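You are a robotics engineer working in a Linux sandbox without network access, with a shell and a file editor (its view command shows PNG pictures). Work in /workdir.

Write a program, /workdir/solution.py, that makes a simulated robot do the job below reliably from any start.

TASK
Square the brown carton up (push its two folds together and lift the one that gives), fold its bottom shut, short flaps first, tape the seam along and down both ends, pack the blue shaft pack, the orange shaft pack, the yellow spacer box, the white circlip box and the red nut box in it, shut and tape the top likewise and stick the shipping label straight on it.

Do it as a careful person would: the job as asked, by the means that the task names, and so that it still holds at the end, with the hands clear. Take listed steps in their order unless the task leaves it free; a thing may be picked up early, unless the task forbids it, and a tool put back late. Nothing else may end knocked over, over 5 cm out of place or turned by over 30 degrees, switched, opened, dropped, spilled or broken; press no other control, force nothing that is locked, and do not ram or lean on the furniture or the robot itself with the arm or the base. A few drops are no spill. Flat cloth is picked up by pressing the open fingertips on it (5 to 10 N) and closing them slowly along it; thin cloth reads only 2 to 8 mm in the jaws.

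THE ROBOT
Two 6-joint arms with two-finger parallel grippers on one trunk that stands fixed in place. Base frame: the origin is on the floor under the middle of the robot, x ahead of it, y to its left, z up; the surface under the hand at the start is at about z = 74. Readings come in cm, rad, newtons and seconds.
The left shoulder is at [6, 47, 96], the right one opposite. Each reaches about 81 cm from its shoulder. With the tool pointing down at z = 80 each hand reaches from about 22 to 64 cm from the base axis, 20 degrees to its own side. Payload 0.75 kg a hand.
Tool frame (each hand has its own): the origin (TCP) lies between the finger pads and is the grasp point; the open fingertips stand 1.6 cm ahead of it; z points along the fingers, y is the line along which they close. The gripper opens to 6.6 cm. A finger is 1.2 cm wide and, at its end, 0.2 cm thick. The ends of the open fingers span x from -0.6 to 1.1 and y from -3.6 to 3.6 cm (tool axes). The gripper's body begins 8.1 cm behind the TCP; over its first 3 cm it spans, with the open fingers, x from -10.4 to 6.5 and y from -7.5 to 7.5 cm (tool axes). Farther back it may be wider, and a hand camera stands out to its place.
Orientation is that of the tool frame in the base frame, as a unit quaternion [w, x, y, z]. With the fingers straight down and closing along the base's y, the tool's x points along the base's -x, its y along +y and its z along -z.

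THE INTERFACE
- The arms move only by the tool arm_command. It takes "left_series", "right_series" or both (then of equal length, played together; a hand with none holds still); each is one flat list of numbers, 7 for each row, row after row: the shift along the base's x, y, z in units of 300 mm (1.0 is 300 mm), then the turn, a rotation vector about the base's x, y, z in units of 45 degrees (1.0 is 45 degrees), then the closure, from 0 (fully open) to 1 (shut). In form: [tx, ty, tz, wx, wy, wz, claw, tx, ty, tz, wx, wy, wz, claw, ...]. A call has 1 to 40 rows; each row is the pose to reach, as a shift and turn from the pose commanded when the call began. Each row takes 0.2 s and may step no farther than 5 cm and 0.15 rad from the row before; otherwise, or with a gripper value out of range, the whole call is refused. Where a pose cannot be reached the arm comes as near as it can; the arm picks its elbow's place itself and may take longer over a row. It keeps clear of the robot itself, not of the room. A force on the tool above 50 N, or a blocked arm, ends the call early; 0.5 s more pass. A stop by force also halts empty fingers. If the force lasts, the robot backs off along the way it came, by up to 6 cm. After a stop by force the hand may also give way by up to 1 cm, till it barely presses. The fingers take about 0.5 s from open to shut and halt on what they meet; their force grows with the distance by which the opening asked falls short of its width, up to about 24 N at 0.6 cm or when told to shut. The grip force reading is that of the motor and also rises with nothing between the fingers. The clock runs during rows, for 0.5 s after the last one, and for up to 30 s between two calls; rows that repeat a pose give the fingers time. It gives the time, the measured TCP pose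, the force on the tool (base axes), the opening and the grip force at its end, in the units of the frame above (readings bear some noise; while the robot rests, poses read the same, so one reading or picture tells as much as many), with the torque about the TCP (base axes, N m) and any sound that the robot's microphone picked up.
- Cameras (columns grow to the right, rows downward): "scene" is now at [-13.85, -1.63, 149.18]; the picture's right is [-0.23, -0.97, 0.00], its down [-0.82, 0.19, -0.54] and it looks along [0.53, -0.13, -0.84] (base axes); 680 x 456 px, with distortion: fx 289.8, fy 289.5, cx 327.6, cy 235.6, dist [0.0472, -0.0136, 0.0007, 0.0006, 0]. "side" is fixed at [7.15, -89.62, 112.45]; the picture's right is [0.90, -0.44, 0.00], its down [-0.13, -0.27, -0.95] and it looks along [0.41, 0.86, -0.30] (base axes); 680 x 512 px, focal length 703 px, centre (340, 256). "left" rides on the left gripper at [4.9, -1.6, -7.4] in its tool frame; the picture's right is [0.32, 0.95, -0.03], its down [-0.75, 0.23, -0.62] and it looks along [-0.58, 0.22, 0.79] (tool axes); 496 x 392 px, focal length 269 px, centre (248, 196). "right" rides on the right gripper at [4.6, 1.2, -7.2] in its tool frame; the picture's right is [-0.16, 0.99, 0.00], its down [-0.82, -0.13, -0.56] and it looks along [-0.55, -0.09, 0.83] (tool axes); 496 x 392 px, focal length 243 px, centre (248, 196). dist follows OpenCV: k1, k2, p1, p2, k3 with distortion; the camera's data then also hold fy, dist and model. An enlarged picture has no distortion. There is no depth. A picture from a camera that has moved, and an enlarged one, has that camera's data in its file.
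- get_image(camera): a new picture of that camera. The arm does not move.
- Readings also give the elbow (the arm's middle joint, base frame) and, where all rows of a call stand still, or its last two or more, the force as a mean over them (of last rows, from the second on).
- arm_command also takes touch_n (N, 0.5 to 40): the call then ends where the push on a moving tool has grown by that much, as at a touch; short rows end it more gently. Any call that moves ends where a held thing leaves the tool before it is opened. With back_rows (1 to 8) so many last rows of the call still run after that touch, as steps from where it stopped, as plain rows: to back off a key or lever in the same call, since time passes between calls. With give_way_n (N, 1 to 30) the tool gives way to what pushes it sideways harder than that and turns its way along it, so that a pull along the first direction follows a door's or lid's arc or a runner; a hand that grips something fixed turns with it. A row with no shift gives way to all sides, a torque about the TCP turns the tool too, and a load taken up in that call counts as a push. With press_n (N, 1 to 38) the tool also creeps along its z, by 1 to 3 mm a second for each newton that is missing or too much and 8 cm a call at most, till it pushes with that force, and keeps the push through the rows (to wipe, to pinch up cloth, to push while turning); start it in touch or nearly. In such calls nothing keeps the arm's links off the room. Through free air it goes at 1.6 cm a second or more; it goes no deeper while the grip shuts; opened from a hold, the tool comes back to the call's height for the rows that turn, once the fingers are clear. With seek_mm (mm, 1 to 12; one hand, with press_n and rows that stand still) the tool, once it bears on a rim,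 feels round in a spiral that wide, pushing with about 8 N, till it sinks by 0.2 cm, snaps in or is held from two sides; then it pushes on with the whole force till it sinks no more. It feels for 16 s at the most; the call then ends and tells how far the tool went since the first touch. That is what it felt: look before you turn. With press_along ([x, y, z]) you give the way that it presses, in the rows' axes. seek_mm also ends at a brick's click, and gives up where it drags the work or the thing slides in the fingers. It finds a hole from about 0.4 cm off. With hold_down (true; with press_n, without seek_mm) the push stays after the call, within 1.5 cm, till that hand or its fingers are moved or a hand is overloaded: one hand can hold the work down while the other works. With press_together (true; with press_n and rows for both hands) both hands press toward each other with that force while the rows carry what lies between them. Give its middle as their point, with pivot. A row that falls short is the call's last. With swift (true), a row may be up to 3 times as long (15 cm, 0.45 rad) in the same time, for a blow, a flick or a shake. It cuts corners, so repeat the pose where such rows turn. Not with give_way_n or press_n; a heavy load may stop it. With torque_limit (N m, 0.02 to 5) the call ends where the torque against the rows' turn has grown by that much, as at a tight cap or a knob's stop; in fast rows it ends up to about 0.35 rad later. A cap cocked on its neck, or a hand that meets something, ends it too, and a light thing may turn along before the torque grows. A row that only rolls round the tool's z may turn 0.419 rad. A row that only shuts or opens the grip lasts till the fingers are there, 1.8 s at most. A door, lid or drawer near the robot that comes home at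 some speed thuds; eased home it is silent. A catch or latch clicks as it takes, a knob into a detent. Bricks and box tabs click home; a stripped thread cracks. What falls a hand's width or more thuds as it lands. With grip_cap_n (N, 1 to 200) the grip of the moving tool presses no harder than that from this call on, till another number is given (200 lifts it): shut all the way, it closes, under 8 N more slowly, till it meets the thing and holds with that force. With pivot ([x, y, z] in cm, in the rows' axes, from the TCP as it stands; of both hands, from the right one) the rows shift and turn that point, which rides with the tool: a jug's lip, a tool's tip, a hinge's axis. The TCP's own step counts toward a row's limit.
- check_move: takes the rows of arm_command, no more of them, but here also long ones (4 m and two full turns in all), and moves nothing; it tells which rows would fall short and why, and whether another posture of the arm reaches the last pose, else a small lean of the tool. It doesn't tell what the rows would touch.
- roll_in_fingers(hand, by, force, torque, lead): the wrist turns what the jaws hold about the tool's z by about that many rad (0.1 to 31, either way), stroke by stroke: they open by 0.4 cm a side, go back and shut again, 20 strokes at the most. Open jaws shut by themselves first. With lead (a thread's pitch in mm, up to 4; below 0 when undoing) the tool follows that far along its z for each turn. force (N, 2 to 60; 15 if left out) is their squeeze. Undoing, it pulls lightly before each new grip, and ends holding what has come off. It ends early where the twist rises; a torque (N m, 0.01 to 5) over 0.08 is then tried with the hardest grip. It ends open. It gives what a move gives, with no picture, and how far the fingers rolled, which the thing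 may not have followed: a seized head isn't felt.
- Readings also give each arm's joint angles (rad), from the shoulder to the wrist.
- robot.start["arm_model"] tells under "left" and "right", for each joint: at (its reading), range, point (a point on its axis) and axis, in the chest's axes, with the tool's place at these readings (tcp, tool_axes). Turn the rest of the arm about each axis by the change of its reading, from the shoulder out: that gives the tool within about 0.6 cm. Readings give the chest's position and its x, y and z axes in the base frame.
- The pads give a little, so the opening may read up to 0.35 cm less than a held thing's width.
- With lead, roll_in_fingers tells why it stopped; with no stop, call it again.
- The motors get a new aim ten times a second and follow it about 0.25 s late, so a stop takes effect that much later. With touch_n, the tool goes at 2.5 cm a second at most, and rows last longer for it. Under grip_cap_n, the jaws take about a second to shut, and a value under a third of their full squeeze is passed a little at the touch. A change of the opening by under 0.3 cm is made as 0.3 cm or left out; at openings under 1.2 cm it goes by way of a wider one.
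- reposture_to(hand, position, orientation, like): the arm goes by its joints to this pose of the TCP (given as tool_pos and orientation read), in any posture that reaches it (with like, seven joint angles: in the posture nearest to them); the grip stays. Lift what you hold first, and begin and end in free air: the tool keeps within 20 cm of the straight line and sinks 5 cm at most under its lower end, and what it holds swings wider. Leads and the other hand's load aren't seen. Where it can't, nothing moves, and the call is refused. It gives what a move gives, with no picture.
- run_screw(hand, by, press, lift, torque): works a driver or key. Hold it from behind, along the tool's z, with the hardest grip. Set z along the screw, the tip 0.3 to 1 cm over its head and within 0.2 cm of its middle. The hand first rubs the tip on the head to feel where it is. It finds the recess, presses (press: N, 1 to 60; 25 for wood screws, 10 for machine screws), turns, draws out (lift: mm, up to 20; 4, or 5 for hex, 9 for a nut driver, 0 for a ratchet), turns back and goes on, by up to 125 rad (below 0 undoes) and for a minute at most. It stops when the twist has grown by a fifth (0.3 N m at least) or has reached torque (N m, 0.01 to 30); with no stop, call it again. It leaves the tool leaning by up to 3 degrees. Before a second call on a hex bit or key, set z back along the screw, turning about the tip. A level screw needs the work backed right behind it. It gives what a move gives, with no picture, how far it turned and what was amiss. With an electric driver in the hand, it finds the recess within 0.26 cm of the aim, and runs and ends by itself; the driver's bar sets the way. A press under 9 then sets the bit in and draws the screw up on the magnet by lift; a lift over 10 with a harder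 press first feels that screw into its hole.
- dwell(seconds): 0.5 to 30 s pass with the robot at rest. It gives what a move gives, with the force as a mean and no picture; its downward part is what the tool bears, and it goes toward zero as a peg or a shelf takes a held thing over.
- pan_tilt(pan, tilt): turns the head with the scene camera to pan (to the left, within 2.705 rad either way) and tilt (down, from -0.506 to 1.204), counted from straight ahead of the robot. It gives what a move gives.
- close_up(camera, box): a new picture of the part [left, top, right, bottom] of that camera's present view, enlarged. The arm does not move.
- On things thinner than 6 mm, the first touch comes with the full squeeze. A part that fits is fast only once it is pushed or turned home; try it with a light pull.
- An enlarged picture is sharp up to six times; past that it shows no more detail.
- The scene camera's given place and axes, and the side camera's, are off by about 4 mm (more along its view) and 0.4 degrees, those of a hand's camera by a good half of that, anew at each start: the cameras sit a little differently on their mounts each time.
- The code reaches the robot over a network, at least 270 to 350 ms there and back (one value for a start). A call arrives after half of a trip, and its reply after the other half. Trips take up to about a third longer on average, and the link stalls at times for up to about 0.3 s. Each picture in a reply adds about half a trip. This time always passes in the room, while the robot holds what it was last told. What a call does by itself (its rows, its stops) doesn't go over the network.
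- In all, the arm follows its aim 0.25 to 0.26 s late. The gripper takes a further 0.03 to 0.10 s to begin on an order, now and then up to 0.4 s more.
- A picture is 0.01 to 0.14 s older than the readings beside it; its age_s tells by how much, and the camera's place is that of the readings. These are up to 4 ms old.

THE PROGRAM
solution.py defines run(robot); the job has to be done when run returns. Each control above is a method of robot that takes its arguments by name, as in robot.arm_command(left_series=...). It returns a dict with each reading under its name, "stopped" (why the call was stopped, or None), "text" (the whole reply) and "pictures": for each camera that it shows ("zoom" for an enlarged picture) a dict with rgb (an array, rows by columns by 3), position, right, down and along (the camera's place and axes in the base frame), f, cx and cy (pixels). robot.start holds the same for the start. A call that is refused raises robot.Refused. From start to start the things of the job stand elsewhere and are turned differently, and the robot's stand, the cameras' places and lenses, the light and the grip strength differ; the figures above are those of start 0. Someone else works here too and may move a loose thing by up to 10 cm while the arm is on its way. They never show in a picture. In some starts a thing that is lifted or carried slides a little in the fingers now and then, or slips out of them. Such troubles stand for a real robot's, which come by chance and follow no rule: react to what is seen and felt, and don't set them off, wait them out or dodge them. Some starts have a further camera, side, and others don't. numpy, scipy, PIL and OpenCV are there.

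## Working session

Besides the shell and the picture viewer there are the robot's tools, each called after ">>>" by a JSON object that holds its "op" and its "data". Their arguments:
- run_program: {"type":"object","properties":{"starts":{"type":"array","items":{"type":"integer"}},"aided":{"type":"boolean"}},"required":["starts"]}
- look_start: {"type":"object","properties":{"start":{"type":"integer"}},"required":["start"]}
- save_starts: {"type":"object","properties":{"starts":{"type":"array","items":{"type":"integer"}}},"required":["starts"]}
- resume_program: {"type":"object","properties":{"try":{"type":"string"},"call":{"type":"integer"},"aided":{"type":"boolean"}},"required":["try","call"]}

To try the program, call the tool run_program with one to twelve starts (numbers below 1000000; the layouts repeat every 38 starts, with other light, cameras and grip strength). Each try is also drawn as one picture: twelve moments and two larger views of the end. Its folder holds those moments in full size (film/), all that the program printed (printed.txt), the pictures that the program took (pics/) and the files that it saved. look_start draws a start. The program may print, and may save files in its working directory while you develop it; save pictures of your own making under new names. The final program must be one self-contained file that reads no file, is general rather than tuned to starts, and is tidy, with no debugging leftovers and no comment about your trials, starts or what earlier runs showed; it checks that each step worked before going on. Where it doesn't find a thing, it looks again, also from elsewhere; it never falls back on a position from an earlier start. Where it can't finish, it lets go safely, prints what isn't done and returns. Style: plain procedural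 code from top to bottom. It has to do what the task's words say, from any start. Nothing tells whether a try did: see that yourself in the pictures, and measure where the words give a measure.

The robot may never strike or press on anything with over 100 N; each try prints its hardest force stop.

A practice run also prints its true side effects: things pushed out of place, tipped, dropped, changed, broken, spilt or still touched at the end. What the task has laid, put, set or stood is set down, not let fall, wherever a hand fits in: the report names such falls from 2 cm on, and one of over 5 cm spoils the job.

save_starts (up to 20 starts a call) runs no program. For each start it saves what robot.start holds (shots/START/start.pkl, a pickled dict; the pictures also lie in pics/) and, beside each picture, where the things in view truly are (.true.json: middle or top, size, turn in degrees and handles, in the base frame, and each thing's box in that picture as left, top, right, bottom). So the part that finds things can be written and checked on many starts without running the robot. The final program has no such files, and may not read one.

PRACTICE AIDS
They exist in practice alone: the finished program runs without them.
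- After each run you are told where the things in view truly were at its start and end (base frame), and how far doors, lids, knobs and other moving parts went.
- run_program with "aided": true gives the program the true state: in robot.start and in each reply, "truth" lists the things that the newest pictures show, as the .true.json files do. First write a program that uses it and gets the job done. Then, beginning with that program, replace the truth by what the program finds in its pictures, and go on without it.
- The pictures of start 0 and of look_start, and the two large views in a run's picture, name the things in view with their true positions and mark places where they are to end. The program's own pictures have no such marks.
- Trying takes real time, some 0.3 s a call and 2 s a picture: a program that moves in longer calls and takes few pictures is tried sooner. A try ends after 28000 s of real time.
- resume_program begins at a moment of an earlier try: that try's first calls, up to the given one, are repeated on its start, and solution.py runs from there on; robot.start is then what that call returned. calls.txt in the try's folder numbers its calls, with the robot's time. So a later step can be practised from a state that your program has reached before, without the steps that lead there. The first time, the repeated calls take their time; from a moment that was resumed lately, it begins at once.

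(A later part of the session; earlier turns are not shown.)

```bash
cd /workdir && cat prog/b_look.py prog/c_outline.py prog/d_things.py
```

```text
# ------------------------------------------------------------------ cameras

def as_view(picture, camera):
    """A picture with its camera's place and axes (columns: right, down, along) as reported."""
    return {"rgb": np.ascontiguousarray(picture["rgb"], np.uint8), "camera": camera,
            "place": np.array(picture["position"], float),
            "axes": np.array([picture["right"], picture["down"], picture["along"]], float).T,
            "focal": np.array([picture["f"], picture.get("fy", picture["f"])], float),
            "centre": np.array([picture["cx"], picture["cy"]], float) - 0.5,
            "dist": picture.get("dist", [0] * 5), "joints": {hand: joints_now(hand) for hand in HANDS},
            "openings": {hand: float(reading(hand, "width")) for hand in HANDS}}


def camera_pose(view, correction=None):
    """Where a view's camera is, and its axes, by the calibration."""
    hand = view["camera"]
    if hand in HANDS:
        tip, axes = arm_points(hand, view["joints"][hand])[:2]
        read_tip, read_axes = arm_points(hand, view["joints"][hand], AS_BUILT)[:2]
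        return tip + axes @ read_axes.T @ (view["place"] - read_tip), axes @ read_axes.T @ view["axes"]
    correction = world["camera"] if correction is None else correction
    return view["place"] + correction[:3], matrix_of(correction[3:]) @ view["axes"]


def project(view, points, pose=None):
    """Pixels (column, row) of points, and their depths."""
    place, axes = pose or camera_pose(view)
    local = (points - place) @ axes
    depth = np.maximum(local[..., 2], 0.5)
    x, y = local[..., 0] / depth, local[..., 1] / depth
    k1, k2, p1, p2, k3 = view["dist"]
    r2 = np.minimum(x * x + y * y, 2.5)
    radial = 1 + r2 * (k1 + r2 * (k2 + r2 * k3))
    bent = np.stack([x * radial + 2 * p1 * x * y + p2 * (r2 + 2 * x * x), y * radial + p1 * (r2 + 2 * y * y) + 2 * p2 * x * y], -1)
    return bent * view["focal"] + view["centre"], depth


def look(camera):
    view = as_view(ask("get_image", camera=camera)["pictures"][camera], camera)
    if camera == "scene":
        world["overview"] = dict(view, rgb=None, shape=view["rgb"].shape)
    return view


def look_closely(points, border):
    """An enlarged scene picture that takes in the points and a border round them."""
    overview = world["overview"]
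    size = np.array(overview["shape"][1::-1], float)
    pixels, depths = project(overview, np.reshape(points, (-1, 3)))
    span = np.ptp(pixels, axis=0) + 2 * border * overview["focal"] / depths.min()
    span = size * np.clip((span / size).max(), 1 / 6, 1)
    corner = np.clip((pixels.min(0) + pixels.max(0) - span) / 2, 0, size - span)
    box = [int(round(value)) for value in (*corner, *(corner + span))]
    return as_view(ask("close_up", camera="scene", box=box)["pictures"]["zoom"], "scene")
# ------------------------------------------------------------------ outlines in pictures

# Hue range and the ranges of saturation to try, both of log(red / green) and log(green / blue).
COLOURS = {"brown": (25, 80, [(0.17, 1.2), (0.2, 0.68)]), "blue": (190, 260, [(0.25, 2), (0.38, 2)]),
           "orange": (22, 60, [(0.45, 2), (0.62, 2)]), "yellow": (62, 100, [(0.4, 2), (0.62, 2)]),
           "red": (-25, 27, [(0.3, 2), (0.45, 2)]), "green": (130, 202, [(0.16, 2), (0.24, 2)])}


def colour_logs(view, blur=0.8):
    """Logarithms of the colours, with the camera's colour cast taken out."""
    logs = np.log(cv2.GaussianBlur(view["rgb"].astype(np.float32), (0, 0), blur) + 8)
    if view["camera"] not in world["casts"]:
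        pale = logs[(np.ptp(logs, axis=2) < 0.3) & (logs.max(2) < 5.5)]
        pale = pale[pale.mean(1) > np.percentile(pale.mean(1), 95) - 0.8]
        world["casts"][view["camera"]] = np.median(pale - pale.mean(1, keepdims=True), 0)
    return logs - world["casts"][view["camera"]]


def colour_masks(view, colour):
    """Several masks, from generous to strict, of what has this colour."""
    logs = colour_logs(view)
    warm, yellow = logs[..., 0] - logs[..., 1], logs[..., 1] - logs[..., 2]
    hue, saturation, light = (np.degrees(np.arctan2(yellow, warm)) + 60) % 360 - 60, np.hypot(warm, yellow), logs.mean(2)
    if colour == "white":
        brightest = np.percentile(light, 99.7)
        masks = [(saturation < 0.25) & (light > brightest - less) for less in (0.62, 0.5, 0.4, 0.31, 0.23, 0.16, 0.1)]
    else:
        low, high, ranges = COLOURS[colour]
        masks = [(hue > low) & (hue < high) & (saturation > least) & (saturation < most) for least, most in ranges]
    if colour == "orange" and masks[1].any():   # in bright light it is as pale as the carton, but redder
        masks.append(masks[0] & (logs[..., 0] > np.percentile(logs[masks[1], 0], 70) - 0.12))
    return [cv2.medianBlur(mask.astype(np.uint8), 3) for mask in masks]


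def pixels_per_cm(view, point):
    return view["focal"][0] / project(view, np.asarray(point))[1]


def point_at(view, pixel, height):
    """Where the line of sight through a pixel of an undistorted picture comes to this height."""
    place, axes = camera_pose(view)
    ray = axes @ np.append((pixel - view["centre"]) / view["focal"], 1)
    return place + ray * (height - place[2]) / min(ray[2], -1e-3)


def silhouette(view, parts):
    """Mask of a shape that is given as a list of convex parts, each by its corners."""
    mask = np.zeros(view["rgb"].shape[:2], np.uint8)
    for part in parts:
        cv2.fillConvexPoly(mask, cv2.convexHull(np.int32(16 * project(view, part)[0].clip(-9999, 9999))), 1, shift=4)
    return mask


def hidden_part(view, screens=()):
    """Mask of the picture's rim and of what the robot and the given convex parts may cover."""
    platform = [np.array([[x, y, 83.5] for x in (8, 18) for y in (-62, 62)])] * (view["camera"] == "scene")
    hidden = cv2.dilate(silhouette(view, [*screens, *platform]), np.ones((9, 9), np.uint8))
    cv2.rectangle(hidden, (0, 0), hidden.shape[::-1], 1, 6)
    for hand in HANDS:
        middles, radii = arm_balls(hand, view["joints"][hand][None], view["openings"][hand], loaded=False)
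        upper_arm = np.linspace(shoulder(hand), arm_points(hand, view["joints"][hand])[3], 6)
        pixels, depths = project(view, np.vstack([middles[0], upper_arm]))
        for pixel, depth, radius in zip(pixels, depths, 1.15 * np.r_[radii, [5] * 6] + 0.4):
            if depth > 1.3 * radius:
                cv2.circle(hidden, np.int32(pixel).tolist(), int(radius * view["focal"][0] / depth), 1, -1)
    return hidden > 0


def outline_gaps(view, pose, parts, pixels):
    """How many pixels outside a shape's outline each of the pixels lies."""
    gaps = []
    for part in parts:
        corners = project(view, part, pose)[0]
        corners = corners[cv2.convexHull(corners.astype(np.float32), returnPoints=False)[:, 0]]
        normals = unit((np.roll(corners, -1, 0) - corners) @ [[0, -1], [1, 0]] + 1e-12)
        gaps.append((pixels @ normals.T - (corners * normals).sum(1)).max(1))
    return np.min(gaps, 0)


def edge_pixels(mask, hidden):
    """The visible pixels on a mask's outer edges, and their outward directions."""
    contours = cv2.findContours(mask, cv2.RETR_EXTERNAL, cv2.CHAIN_APPROX_NONE)[0]
    contours = [contour for contour in contours if len(contour) > 20]
    filled = cv2.GaussianBlur(cv2.drawContours(np.zeros(mask.shape, np.float32), contours, -1, 1, -1), (0, 0), 1.5)
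    pixels = np.vstack([np.zeros((0, 2), int)] + [contour[:, 0] for contour in contours])
    columns, rows = pixels[~hidden[pixels[:, 1], pixels[:, 0]]].T
    outward = unit(1e-9 - np.stack(np.gradient(filled)[::-1], -1)[rows, columns])
    return np.column_stack([columns, rows]) + outward / 2, outward


def fit_outline(view, edges, hidden, shape, guesses, spread, tolerance=0.17):
    """Fits shape(numbers) to edges, from the best of the guesses on, which hold to about spread.

    Gives the numbers, the share of the shape's visible outline that the edges confirm, and that share of its whole outline.
    """
    pose, middle = camera_pose(view), np.vstack(shape(guesses[0])).mean(0)
    scale = pixels_per_cm(view, middle)
    pixels, outward = (part[::max(1, int(0.2 * scale))] for part in edges)

    def matching(numbers, reach):
        gaps, beyond = outline_gaps(view, pose, shape(numbers), np.vstack([pixels, pixels + outward])).reshape(2, -1)
        return pixels[(np.abs(gaps) < reach * scale + 1) & (beyond - gaps > 0.8)]

    def misfit(steps, near, reach):
        gaps = outline_gaps(view, pose, shape(guess + steps * spread), near) / (0.3 * reach * scale)
        return np.r_[np.sign(gaps) * np.sqrt(np.log1p(gaps ** 2)), steps]

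    guess = np.array(max(guesses, key=lambda numbers: len(matching(numbers, 1.5))), float)
    steps = np.zeros(len(guess))
    for reach in (3.0, 1.0, 0.4):
        steps = least_squares(misfit, steps, args=(matching(guess + steps * spread, reach), reach), max_nfev=12, ftol=1e-3).x
    numbers = guess + steps * spread
    own = silhouette(view, shape(numbers))
    whole, visible = (edge_pixels(own, part)[0] for part in (np.zeros_like(hidden), hidden))
    confirmed = (cKDTree(edges[0]).query(visible)[0] < tolerance * scale + 1).sum()
    return numbers, confirmed / (len(visible) + 1), confirmed / (len(whole) + 1)


def best_fit(view, colour, hidden, shape, guesses, spread, tolerance=0.17):
    """The best fit of a shape to any of a colour's masks."""
    return max((fit_outline(view, edge_pixels(mask, hidden), hidden, shape, guesses, np.array(spread), tolerance)
                for mask in colour_masks(view, colour)), key=lambda fit: fit[1] * fit[2])
# ------------------------------------------------------------------ finding the things

PACKS = ("blue shaft pack", "orange shaft pack")
BOXES = ("yellow spacer box", "white circlip box", "red nut box")
CARTON, GUN, LABEL = "brown carton", "red tape gun", "white shipping label"
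HALF_SIZES = {**dict.fromkeys(PACKS, (12.3, 1.5, 1.4)), **dict.fromkeys(BOXES, (3.72, 2.5, 1.87)),
              CARTON: (21.5, 13.1, 0.77), GUN: (15.35, 6.25, 2.9), LABEL: (5.7, 3.8, 0.01)}
FEEDER_HEIGHT = 7.5
WORK_AREA = (np.array([49.0, -14.0, 78.0]), np.eye(3), np.array([30.0, 72.0, 9.0]))
HALF_LENGTH, HALF_WIDTH, BOARD, FLAP = 13.5, 8.0, 0.4, 8.0   # the carton's inside, its board and its flaps
HINGE_HEIGHTS = (5.1, 4.7, 5.1, 4.7)                         # above the walls' middle: near, right, far and left flap
OPEN, SHUT = (0, 0, 0, 0), (90, 90, 90, 90)                  # the angles of these flaps
SPREAD, HALF_OPEN = (-15, -15, -15, -15), (34, 86, 34, 86)
MAT = 0.2
GUN_HUB = np.array([3.55, 1.0, 0.0])


def carton_blocks(middle, axes, upper, lower, corner_angle=90.0):
    """Each wall with its upper and its lower flap; upper and lower give the flaps' angles."""
    slant, blocks = heading(corner_angle), []
    for k, (along, hinge) in enumerate(zip((X, slant, -X, -slant), HINGE_HEIGHTS)):
        half, out = (HALF_LENGTH, HALF_WIDTH)[k % 2], np.array([along[1], -along[0], 0])
        centre = (-HALF_WIDTH * slant, HALF_LENGTH * X, HALF_WIDTH * slant, -HALF_LENGTH * X)[k] + BOARD / 2 * out
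        blocks.append((centre, [along, out, Z], [half, BOARD / 2, hinge]))
        for up, angle in ((Z, upper[k]), (-Z, lower[k])):
            c, s = cos_sin(angle)
            blocks.append((centre + hinge * up + (FLAP / 2 - 0.1) * (c * up - s * out), [along, c * out + s * up, c * up - s * out],
                           [half - 0.3, BOARD / 2, FLAP / 2 + 0.1]))
    return [(middle + axes @ centre, axes @ np.transpose(rows), np.array(half)) for centre, rows, half in blocks]


def as_parts(blocks):
    return [corners_of(*block) for block in blocks]


def gun_blocks(middle, axes):
    """The tape gun's handle, head and roll. Its x points to its head."""
    blocks = [([-8.85, -1.7, 0], 0, [6.45, 1.2, 1.7]), ([12, -3.6, 0], 0, [3.7, 2.8, 2.9])]
    blocks += [(GUN_HUB, yaw, [5.4, 2.2, 2.9]) for yaw in (0, 45, 90, 135)]
    return [(middle + axes @ centre, axes @ turn(Z, yaw), np.array(half)) for centre, yaw, half in blocks]


def gun_parts(middle, axes):
    """The tape gun's red parts: its handle and the hub of its roll."""
    rim = np.array([heading(angle) for angle in range(0, 360, 20)])
    handle = [[x, -1.7 + i * y, j * z] for x in (-15.3, -2.4) for y, z in ((1.05, 1.3), (0.6, 1.75)) for i in (-1, 1) for j in (-1, 1)]
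    return [middle + np.array(part) @ axes.T for part in (handle, GUN_HUB + 2.45 * Z + 3.75 * rim)]


def as_block(name, numbers):
    """Middle, axes and half sizes of a thing on the table, from its x, y, yaw, scale and extra height."""
    x, y, yaw, scale, lift = numbers
    half = scale * np.array(HALF_SIZES[name])
    return np.array([x, y, world["table"] + lift + (FEEDER_HEIGHT if name == LABEL else half[2])]), turn(Z, yaw), half


def looks_of(name, block):
    """The shapes that a thing's colour may take. Of a white box, any side may be as dark as the table."""
    middle, axes, _ = block
    corners = corners_of(*block)
    if name == CARTON:
        return [as_parts(carton_blocks(middle, axes @ turn(X, 90), OPEN, OPEN, 2.0))]
    if name == GUN:
        return [gun_parts(middle, axes)]
    if name == "white circlip box":
        return [[corners[[1, 3, 5, 7] + feet]] for feet in ([0, 2, 4, 6], [], [0, 2], [0, 4])]
    return [[corners]]


def sightings(name, view):
    """Fits of a thing to each patch of its colour in the work area: (merit, agreement, share seen, numbers)."""
    hidden = hidden_part(view, as_parts(solids.get(CARTON, []) if name != CARTON else []))
    spread = np.array([3, 3, 30, 0.03 if name in BOXES else 1e-4, 1e-4 if world["table felt"] else 1.0])
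    anchor = np.vstack(looks_of(name, as_block(name, [0, 0, 0, 1, 0]))[0][:1 if name == GUN else None]).mean(0)
    others = [block for other in PACKS + BOXES + (LABEL,) if other != name for block in solids.get(other, [])]
    for mask in colour_masks(view, name.split()[0]):
        edges = edge_pixels(mask, hidden)
        for contour in cv2.findContours(mask, cv2.RETR_EXTERNAL, cv2.CHAIN_APPROX_SIMPLE)[0]:
            if cv2.contourArea(contour) < 100:
                continue
            spot = point_at(view, np.array(cv2.minAreaRect(contour)[0]), anchor[2])
            area = cv2.contourArea(cv2.convexHull(contour)) / pixels_per_cm(view, spot) ** 2
            if not 5 < area < 12 * np.prod(HALF_SIZES[name][:2]) or gap_to(spot, [WORK_AREA]) > 0 or gap_to(spot, others) < 0.5:
                continue
            guesses = [[*(spot - turn(Z, yaw) @ anchor)[:2], yaw, 1, 0] for yaw in range(-180, 180, 12)]
            if name in things and gap_to(spot, [things[name]]) < 1:
                guesses.append([*things[name][0][:2], yaw_of(things[name][1][:, 0]), 1, 0])
            for k in range(len(looks_of(name, as_block(name, guesses[0])))):
                numbers, agreement, seen = fit_outline(view, edges, hidden, lambda n: looks_of(name, as_block(name, n))[k], guesses, spread)
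                yield agreement ** 2 * seen * area ** 0.15, agreement, seen, numbers


def note_place(name, block):
    things[name] = middle, axes, _ = block
    solids[name] = gun_blocks(middle, axes) if name == GUN else [block]
    if name == LABEL:
        solids[name].append((middle + axes @ [3, 0, -FEEDER_HEIGHT / 2], axes, np.array([5.5, 5.9, FEEDER_HEIGHT / 2])))


def outline_of(block):
    middle, axes, half = block
    return middle + np.array([[x, y, 0] for x in np.linspace(-1, 1, 2 + int(half[0])) for y in (-1, 0, 1)]) * half @ axes.T


def gap_to_others(name, block):
    return gap_to(outline_of(block), all_but(name)).min()


def spotted(name, view, least_seen):
    """Looks for a thing in one view and, if enough of its outline shows, notes where it is."""
    fits = [fit for fit in sightings(name, view) if fit[1] > 0.7 and fit[2] > least_seen]
    dev_view("spot_" + name.split()[0] + name.split()[-1], view)  # dev
    if not fits:
        note("not spotted", name, view["camera"])  # dev
        return False
    numbers = max(fits, key=lambda fit: fit[0])[3]
    if name != GUN and heading(numbers[2]) @ (X if name == LABEL else -Y) < 0:
        numbers[2] += 180
    note_place(name, as_block(name, numbers))
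    dev_spotted(name, view, max(fits, key=lambda fit: fit[0])[1:])  # dev
    return True


def confirmed(name, view):
    """Whether a view shows a thing about where it is thought to be. If so, its place is corrected."""
    middle, axes, half = things[name]

    def block(numbers):
        return middle + axes @ numbers[:3], axes @ turn(Z, numbers[3]), half

    hidden = hidden_part(view, as_parts(solids[CARTON]) if name != CARTON else ())
    end_on = name in PACKS and view["camera"] in HANDS   # such a view tells little about the place along the pack
    guesses, spread = [[way, 0, 0, 0] for way in ((0,) if end_on else (0, 3, -3, 6, -6, 9, -9))], [0.06 if end_on else 0.7, 0.7, 0.03, 4]
    numbers, agreement, seen = max((best_fit(view, name.split()[0], hidden, lambda n: looks_of(name, block(n))[k], guesses, spread)
                                    for k in range(len(looks_of(name, things[name])))), key=lambda fit: fit[1])
    dev_view("conf_" + name.split()[0] + name.split()[-1], view, parts=looks_of(name, block(numbers))[0])  # dev
    if agreement < 0.7 or seen < 0.3 or length(numbers[:2]) > 1.8 or abs(numbers[3]) > 10:
        note("not confirmed", name, view["camera"], numbers, agreement, seen)  # dev
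        return False
    note_place(name, block(numbers * [1, 1, 0, 1]))
    dev_spotted(name, view, (agreement, seen))  # dev
    return True


def look_around(pan=-0.15):
    """Turns the head to the work area and gives views of its left, middle and right part."""
    ask("pan_tilt", pan=pan, tilt=0.85)
    look("scene")
    middle, axes, half = WORK_AREA
    return [look_closely(corners_of(middle + y * Y, axes, [half[0] - 4, half[1] - 42, 0]), 0) for y in (0, 40, -40)]


def searched_out(name, views):
    """Looks closely at the likeliest patches in wide views until one of them is the thing."""
    fits = sorted((fit for view in views for fit in sightings(name, view)), key=lambda fit: -fit[0])
    tried = []
    for block in (as_block(name, fit[3]) for fit in fits):
        if len(tried) < 4 and all(length(block[0] - place) > 6 for place in tried):
            tried.append(block[0])
            if spotted(name, look_closely(corners_of(*block), 5), 0.6):
                return True
    return False


def peek(hand, target):
    """Brings a hand's camera above a point and gives its view, or None where the arm cannot get there."""
    away = unit((target - shoulder(hand)) * FLAT)
    for back, height, angle in itertools.product((4, 10, 16), (20, 27), (-15, 0, 15)):
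        pose = (target - back * away + height * Z, tool(lean(away, angle), x=-away), FULL_OPENING)
        if room_along(hand, [pose]) > 3:
            travel(hand, [pose])
            return look(hand)
    return None


def find(name):
    """Finds a thing on the table, where it was last seen or elsewhere, and gives its middle, axes and half sizes."""
    if name in things:
        view = look_closely(corners_of(*things[name]), 5)
        if spotted(name, view, 0.6) or confirmed(name, view):
            return things[name]
    free_hands = [hand for hand in HANDS if not arms[hand]["holds"]]
    spots = [things[name][0]] if name in things else []
    for pan in (-0.15, 0.1):
        for spot in spots:
            hand = min(free_hands, key=lambda hand: length(spot - shoulder(hand)))
            view = peek(hand, spot)
            if view and spotted(name, view, 0.5):
                return things[name]
        for hand in free_hands:
            park(hand)
        if searched_out(name, look_around(pan)):
            return things[name]
        spots = [np.array([x, y, world["table"]]) for y in (35, 8, -18, -45) for x in (32, 60)]
    raise Trouble(f"the {name} is not to be found")
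```

```bash
cd /workdir && cat prog/i_take.py prog/j_tape.py prog/n_run.py
```

```text
# ------------------------------------------------------------------ taking things and setting them down

GUN_GRIP, GUN_ROLLER, GUN_HANDLE = np.array([-3.3, -1.7, -1.4]), np.array([14.5, -5.15, 0.0]), 2.4
GUN_SLANT = 38   # leaning so, the fingers lie along enough of the handle to hold it against the roller's push
GUN_SLANTS, GUN_SWIVELS = range(GUN_SLANT, -15, -6), (0, 7, -7)
WEIGHTS = {**dict.fromkeys(PACKS, 5.5), **dict.fromkeys(BOXES, 1.5), GUN: 3.5, LABEL: 0.0}
SQUEEZES = {**dict.fromkeys(PACKS, 20), **dict.fromkeys(BOXES, 12), GUN: 200}


def check_unmoved(hand, name):
    """Looks at a thing from the hand that is about to take it."""
    if not (confirmed(name, look(hand)) or confirmed(name, look_closely(corners_of(*things[name]), 5))):
        raise Trouble(f"the {name} was moved")


def gripped(hand, name):
    width = GUN_HANDLE if name == GUN else 2 * things[name][2][1]
    return -1.0 < reading(hand, "width") - width < 1.4


def balls_of(blocks):
    """Rows of x, y, z and radius of balls that fill the blocks."""
    return np.array([[*(middle + way * axes[:, 0]), length(half[1:])] for middle, axes, half in blocks
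                     for way in np.linspace(-1, 1, int(half[0] / half[1]) + 1) * (half[0] - half[1])])


def note_grip(hand, name, frame):
    """Notes that a hand holds a thing whose middle and axes are now as the frame gives them."""
    (tip, fingers), (middle, axes) = pose_now(hand), frame[:2]
    balls = balls_of(gun_blocks(middle, axes) if name == GUN else [(middle, axes, things[name][2])])
    balls[:, :3] = (balls[:, :3] - tip) @ fingers
    arms[hand].update({"holds": name, "grip": ((tip - middle) @ axes, axes.T @ fingers), "load": balls, "weight": WEIGHTS[name],
                       "weight point": (middle - tip) @ fingers, "working point": (middle + axes @ GUN_ROLLER * (name == GUN) - tip) @ fingers})
    solids.pop(name, None)


def close_on(hand, name):
    """Shuts the jaws on a thing, which squares itself up between them."""
    if pose_now(hand)[0][2] > pose_sent(hand)[0][2] + 0.8:
        raise Trouble(f"the fingers do not get round the {name}")
    set_jaws(0, [hand], SQUEEZES[name])
    show("grip " + name, [hand])  # dev
    if not gripped(hand, name):
        raise Trouble(f"the {name} is not in the jaws")
    (tip, fingers), (middle, axes, _) = pose_now(hand), things[name]
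    squared = matrix_of(np.cross(axes[:, 1], fingers[:, 1]) * np.sign(axes[:, 1] @ fingers[:, 1])) @ axes
    offset = (tip - middle) @ axes * [1, 0, 1] + GUN_GRIP * Y * (name == GUN)
    note_grip(hand, name, (tip - squared @ offset, squared))
    things[name] = lying_under(name, carried_frame(hand))


def grasp(hand, name, route):
    """Grips a thing. route() gives the poses that lead to the grip, from where the thing was last seen."""
    travel(hand, route())
    check_unmoved(hand, name)
    move(**{hand: route()[1:2]})
    dev_near(hand, name)  # dev
    move(step=0.7, hold=1, **{hand: route()[2:]})
    close_on(hand, name)


def take(hand, name, route):
    """Grips a thing and lifts it."""
    grasp(hand, name, route)
    move(step=0.5, hold=2, **{hand: [shifted(hand, 2 * Z)]})
    show("trial", [hand]); note("strength", strength_to_spare(hand, *pose_now(hand), WEIGHTS[name]), arms[hand]["strength"])  # dev
    if pose_now(hand)[0][2] < pose_sent(hand)[0][2] - 1.2:
        arms[hand]["strength"] -= 6 + min(strength_to_spare(hand, *pose_now(hand), WEIGHTS[name]), 6)
        move(step=0.5, **{hand: [shifted(hand, -2 * Z)]})
        raise Trouble(f"the {name} is too heavy at this reach")
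    move(step=0.8, **{hand: [shifted(hand, (8 if name == GUN else 3) * Z)]})
    show("lifted", [hand])  # dev
    if not gripped(hand, name):
        raise Trouble(f"the {name} has slipped out")


def holding_at(hand, frame):
    """The pose that brings what a hand holds to this middle and these axes."""
    return in_frame(frame, *arms[hand]["grip"], arms[hand]["opening"])


def carried_frame(hand):
    (tip, fingers), (offset, grip) = pose_now(hand), arms[hand]["grip"]
    return tip - fingers @ grip.T @ offset, fingers @ grip.T


def lying_under(name, frame):
    """A thing as it would lie on the table right under this middle and these axes."""
    return frame[0] * FLAT + things[name][0][2] * Z, turn(Z, yaw_of(frame[1][:, 0])), things[name][2]


def see_in_hand(hand):
    """Corrects the noted grip by a picture, since a thing may slide or swing between the pads."""
    name, (middle, axes), grip = arms[hand]["holds"], carried_frame(hand), arms[hand]["grip"][0]
    if not gripped(hand, name):
        raise Trouble(f"the {name} has slipped out")

    def block(numbers):
        turned = axes @ matrix_of(np.radians(numbers[3:]))
        return middle + axes @ (grip + numbers[:3]) - turned @ grip, turned, things[name][2]

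    def shape(numbers):
        return looks_of(name, block(numbers))[0]

    guesses = [np.array([0, 0, 0, 0, swing, 0]) for swing in (0, 6, -6, 12, -12, 18, -18, 25, -25, 33, -33)]
    view = look_closely(np.vstack(shape(guesses[0])), 5)
    hidden = hidden_part(view, as_parts(solids[CARTON]) if middle[2] < things[CARTON][0][2] + 5 else ())
    numbers, agreement, seen = best_fit(view, name.split()[0], hidden, shape, guesses, [0.5, 0.1, 0.4, 2, 8, 4 if name == GUN else 0.5])
    dev_view("held", view, parts=shape(numbers)); note("in hand", name, numbers, agreement, seen, dev_off(name, block(numbers)))  # dev
    if agreement > 0.65 and seen > 0.25:
        note_grip(hand, name, block(numbers))


def put_down(hand, block):
    """Sets what a hand holds on the table, to lie like this block."""
    route = [holding_at(hand, (block[0] + up * Z, block[1])) for up in (10 if arms[hand]["holds"] == GUN else 5, 3, 0)]
    travel(hand, route)
    move(step=1, **{hand: route[1:2]})
    move(step=0.5, hold=1, **{hand: route[2:]})
    leave(hand, block)


def leave(hand, block):
    note_place(arms[hand]["holds"], block)
    release(hand, FULL_OPENING)
    withdraw(hand, 7)


def release(hand, opening):
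    let_go_of_load(hand)
    move(hold=1, **{hand: [pose_sent(hand)]})
    set_jaws(opening, [hand])
# ------------------------------------------------------------------ taping

# The roller's way over the carton, as rows of u, height and the gun's slant.
UP_RIGHT_END = [(17.5, 0.8, -55), (14.7, 0.5, -55), (14.7, 3, -57), (14.7, 5.4, -58)]
OVER_EDGE = [(16, 6.5, -55), (15, 7.8, -40), (12.2, 7.5, -15)]
TO_MIDDLE = [(12.2, 7.5, -15), (12, 6.15, -15), (0, 6.15, -15)]
FROM_MIDDLE = [(0.5, 7.2, -10), (0.5, 6.15, -10), (-8, 6.15, 0), (-13.3, 6.15, 15)]
ROUND_EDGE = [(-14.5, 7, 30), (-16, 6.3, 45), (-15.8, 4.6, 56)]
DOWN_LEFT_END = [(-15.8, 4.6, 56), (-14.7, 4.4, 57), (-14.7, 2.2, 60), (-14.7, 0, 63)]
CUT_OFF = [(-15.4, 0, 35), (-20, 1, 35), (-19, 12, 20)]
BESIDE_GUN = (GUN, "table", "left")
TAB_HEIGHTS = (3.8, 1.4)   # where the tape has to show on the ends


def gun_on_carton(along_seam, height, slant):
    """The gun's middle and axes with its roller in the plane of the seam."""
    middle, axes, _ = things[CARTON]
    gun_axes = axes @ turn(Y, 90 - slant) @ turn(X, 90)
    return middle + axes @ [along_seam, 0, height] - gun_axes @ GUN_ROLLER, gun_axes


def taping_route(rows):
    """The right hand's poses for rows of the roller's way; with less slant where the arm would not reach."""
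    def route(way, height, slant):
        return [holding_at("right", gun_on_carton(way, height, slant))]

    return [route(*most_room("right", [(way, height, share * slant) for share in np.linspace(1, 0.6, 11)], route, (*solids, *HANDS, "table"), 0.7)[1])[0]
            for way, height, slant in rows]


def route_to_gun(slant, swivel=0, frame=None):
    """Poses that lead to the gun's handle, just behind the roll."""
    fingers = turn(Z, swivel) @ tool(lean(X, slant), x=X)
    return [in_frame(frame or things[GUN], GUN_GRIP + (slant - GUN_SLANT) / 35 * X + up * Z, fingers, 5.5) for up in (10, 3, 0)]


def take_gun():
    """Takes the gun without disturbing the left hand, even if that needs more than one try."""
    for _ in range(3):
        find(GUN)
        _, grip = most_room("right", itertools.product(GUN_SLANTS[:-2], GUN_SWIVELS), route_to_gun, BESIDE_GUN, 0.9)
        note("roomiest", "gun", _, grip)  # dev
        try:
            return take("right", GUN, functools.partial(route_to_gun, *grip))
        except Trouble as trouble:
            note("RETRY", str(trouble))  # dev
            print(f"Trouble in taking the gun: {trouble}.")
            free_hand("right")
    raise Trouble("the gun cannot be taken")


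def slide_gun(slants):
    """Slides the gun to the place nearest its own where it can be gripped at one of these slants while the carton is at the taping place."""
    def handy(place, enough):
        return (min(gap_to_others(GUN, block) for block in gun_blocks(*place[:2])) > enough - 0.9
                and most_room("right", zip(slants), lambda slant: route_to_gun(slant, 0, place), BESIDE_GUN, enough)[0] >= enough)

    middle, axes, half = world.setdefault("gun's place", find(GUN))
    shifts = sorted((length([x, y, yaw / 10]), x, y, yaw) for x in range(-6, 15) for y in range(-6, 7) for yaw in (0, 9, -9, 18, -18))
    for size, x, y, yaw in shifts:
        goal = middle + [x, y, 0], turn(Z, yaw) @ axes, half
        with carton_imagined(carton_blocks(*standing_frame(*world["taping place"]), SHUT, world["lower flaps"])):
            if not handy(goal, min(1.2 + size, 1.8)):
                continue
        note("slide gun", x, y, yaw, shift_between(goal, things[GUN]))  # dev
        if shift_between(goal, things[GUN]) < 0.5:
            return
        room, grip = most_room("right", itertools.product(GUN_SLANTS, GUN_SWIVELS),
                               lambda *grip: route_to_gun(*grip) + route_to_gun(*grip, goal)[::-1], BESIDE_GUN)
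        note("roomiest", "slide", room, grip)  # dev
        if room > 0:
            grasp("right", GUN, functools.partial(route_to_gun, *grip))
            move(step=0.6, swing=2, hold=1, right=[holding_at("right", goal)])
            leave("right", goal)
            return park("right")


def put_gun_back():
    (middle, axes, _), own = find(GUN), world["gun's place"]
    if length(middle - own[0]) > 3.5 or np.degrees(angle_between(axes, own[1])) > 22:
        slide_gun(GUN_SLANTS)


def beside_seam(up):
    """The pose in which one pad of the left hand holds the carton down at its far edge, out of the gun's way."""
    fingers = tool(lean(heading(-35), 58), x=-Z) @ turn(Z, -40)
    return on_carton([-4, 6.8, CARTON_HALF[2] + 0.3 + up] + FULL_OPENING / 2 * fingers[:, 1], fingers, FULL_OPENING)


def roll_on(rows, push):
    """Rolls through the rows, and presses from the second on.

    Where the arm goes farther than the carton lets the roller, the gun has tilted in the jaws; the arm then follows up.
    """
    move(step=0.8, swing=4, right=taping_route(rows[:1]))
    for row in rows[1:-1]:
        for _ in range(3):
            move(step=0.6, swing=4, hold=2, push={"left": -22 * Z - 0.7 * push * FLAT, "right": push},
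                 left=[pose_sent("left")], right=taping_route([row]))
            middle, axes = carried_frame("right")
            roller, give = middle + axes @ GUN_ROLLER, push + 10 * (push @ axes[:, 1]) * axes[:, 1]
            beyond = (roller - on_carton([row[0], 0, row[1]], axes, 0)[0]) @ unit(push)
            back = -beyond * give / (give @ unit(push))
            axes = matrix_of(np.cross(axes[:, 0], back) / (GUN_ROLLER - GUN_GRIP)[0]) @ axes
            note_grip("right", GUN, (roller + back - axes @ GUN_ROLLER, axes))
            dev_gun("on %.2f" % beyond)  # dev
            if beyond < 0.35:
                break
    move(step=0.6, swing=4, right=taping_route(rows[-2:]))
    dev_gun("rolled")  # dev


def lift_roller(rows):
    """Eases the roller off the carton and looks how the gun sits in the jaws by now."""
    move(step=0.7, swing=5, push={"left": -22 * Z, "right": 0 * Z}, left=[pose_sent("left")], right=taping_route(rows))
    see_in_hand("right")
    dev_gun("seen")  # dev


def run_tape(force):
    """Rolls the tape up the right end, along the seam and down the left end, and cuts it."""
    travel("right", taping_route([(19, 9, -22)] + UP_RIGHT_END + TO_MIDDLE + ROUND_EDGE))
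    see_in_hand("right")
    link["sounds"] = ""  # dev
    lift_roller(UP_RIGHT_END[:1])
    roll_on(UP_RIGHT_END, -force * see_shut()[1])
    lift_roller(OVER_EDGE)
    roll_on(TO_MIDDLE, -force * Z)
    exert(left=0 * Z)
    move(left=[shifted("left", Z), astride_seam("left", 35, 4)])
    travel("left", [beside_seam(up) for up in (4, 0)])
    move(step=1, left=[beside_seam(0)])
    exert(left=-22 * Z)
    lift_roller(FROM_MIDDLE[:1])
    _, u, _ = see_shut()
    roll_on(FROM_MIDDLE, -force * Z)
    lift_roller(ROUND_EDGE)
    roll_on(DOWN_LEFT_END, force * u)
    move(step=0.6, swing=3, right=taping_route(CUT_OFF[:1]))
    lift_roller(CUT_OFF[1:2])
    move(right=taping_route(CUT_OFF[2:]))
    exert(left=0 * Z)
    move(left=[beside_seam(4)])
    park("left")


def tape_shows(view, spots):
    """For each spot (u, height) in the plane of the seam, whether it is more strongly coloured than the board on both sides, or glints."""
    middle, axes, _ = things[CARTON]
    points = np.array([[[way, side, height] for side in (-1.2, 1.2, -4.2, 4.2)] for way, height in spots])
    pixels = project(view, middle + points @ axes.T)[0].astype(np.float32)
    red, _, blue = cv2.remap(colour_logs(view, 2.0), pixels, None, cv2.INTER_LINEAR, borderMode=cv2.BORDER_REPLICATE).T
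    contrast = (red - blue)[:2].mean(0) / (red - blue)[2:].max(0) + 3 * (red[:2].mean(0) - red[2:].max(0))
    dev_view("tape", view, pixels=pixels); note("tape", contrast)  # dev
    hidden = cv2.remap(hidden_part(view).astype(np.uint8), pixels, None, cv2.INTER_NEAREST).any(1)
    return (contrast > 1.35) & (hidden | (np.abs(red[2] - red[3]) < 0.3))


def tape_on_top_and_left_end():
    """Looks at the flaps, which no hand is on. Without tape they are not shut: half open, they can have the same outline."""
    see_standing(world["upper flaps"], SHUT, (46, 90, 46, 90), HALF_OPEN, (0, 55, 0, 55), (33, 85, 0, 85), (0, 85, 33, 85))
    if max(world["upper flaps"][::2]) < 12:
        return False
    spots = [(-CARTON_HALF[0], height) for height in TAB_HEIGHTS] + [(way, CARTON_HALF[2]) for way in range(-12, 13, 3)]
    taped = tape_shows(look_closely(corners_of(*things[CARTON]), 3), spots)
    if taped[2:].sum() > 3:
        see_standing(SHUT, spread=2)
    elif world["upper flaps"][2] > 72:
        see_standing(HALF_OPEN, spread=2)
    return taped.all()


def tape_on_right_end():
    """The scene camera cannot see this end; the right hand's can."""
    def route(back, up, slant):
        return [on_carton([END + back, 0, up], tool(lean(-X, slant), x=-Z), FULL_OPENING)]

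    travel("right", route(*roomiest("right", itertools.product((6, 9), (7, 10), (25, 15, 35)), route)))
    view = look("right")
    park("right")
    return tape_shows(view, [(CARTON_HALF[0], height) for height in TAB_HEIGHTS]).all()


def seal():
    """Shuts the carton and tapes it; again as long as the tape shows a gap."""
    forces = [7, 8.5]
    while not (tape_on_top_and_left_end() and tape_on_right_end()):
        if not forces:
            raise Trouble("the tape does not lie all along the seam and down both ends")
        if shift_between(things[CARTON], (*standing_frame(*world["taping place"]), CARTON_HALF)) > 2.5:
            carry_by_ends(world["taping place"])
        fold_shut()
        take_gun()
        as_taken = arms["right"]["grip"]
        run_tape(forces.pop(0))
        arms["right"]["grip"] = as_taken
        put_down("right", things[GUN])
        park("right")
# ------------------------------------------------------------------ the job

def back_away(hand):
    """Draws a hand back from what it is near, as far as that goes on a straight line."""
    with contextlib.suppress(Trouble):
        for _ in range(4):
            if clearance(hand, arms[hand]["joints"][None], arms[hand]["opening"])[0] < 2.5:
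                withdraw(hand, 5)


def free_hand(hand):
    """Puts back what a hand still holds, lets go of the rest and parks the arm."""
    name = arms[hand]["holds"]
    if name and gripped(hand, name) and carried_frame(hand)[0][2] > things[name][0][2] + 1:
        back_away(hand)
        put_down(hand, things[name])
    else:
        if name:
            note_place(name, lying_under(name, carried_frame(hand)))
        release(hand, min(float(reading(hand, "width")) + 2.5, FULL_OPENING))
    back_away(hand)
    park(hand)


def free_hands():
    """Brings both hands clear after a step has gone wrong."""
    for action in [lambda: exert(left=0 * Z, right=0 * Z)] + [functools.partial(free_hand, hand) for hand in HANDS[::-1] * 2]:
        try:
            action()
        except Trouble as trouble:
            note("RECOVERY", str(trouble))  # dev
            print(f"While clearing the hands: {trouble}.")


def run(robot):
    wake_up(robot)
    steps = [("finding the things", survey),
             ("making room", make_room),
             ("squaring the carton up", square_up),
             ("standing it on its top", lambda: carry_by_flaps(world["packing place"])),
             ("laying the tape gun ready", lambda: slide_gun([GUN_SLANT])),
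             ("bringing the carton to the taping place", lambda: carry_by_flaps(world["taping place"])),
             ("shutting and taping its bottom", seal),
             ("bringing it to the packing place", lambda: carry_by_ends(world["packing place"])),
             ("turning it over", lambda: carry_by_ends(world["packing place"], 1)),
             ("spreading its flaps", splay_flaps),
             *[(f"packing the {name}", functools.partial(pack, name)) for name in PACKS + BOXES],
             ("bringing it back to the taping place", lambda: carry_by_flaps(world["taping place"], 0.5, 7)),
             ("shutting and taping its top", seal),
             ("putting the tape gun back", put_gun_back),
             ("sticking the label on", stick_label)]
    failures = 0
    steps = dev_steps(steps)  # dev
    while steps and failures < 5:
        try:
            steps[0][1]()
            steps, failures = steps[1:], 0
            DEV["left"] = len(steps); ckpt(steps[0][0] if steps else "DONE")  # dev
        except Trouble as trouble:
            dev_trouble(trouble)  # dev
            print(f"Trouble in {steps[0][0]}: {trouble}.")
            failures += 1
            free_hands()
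    if steps:
        print("Not done: " + ", ".join(title for title, _ in steps) + ".")
```

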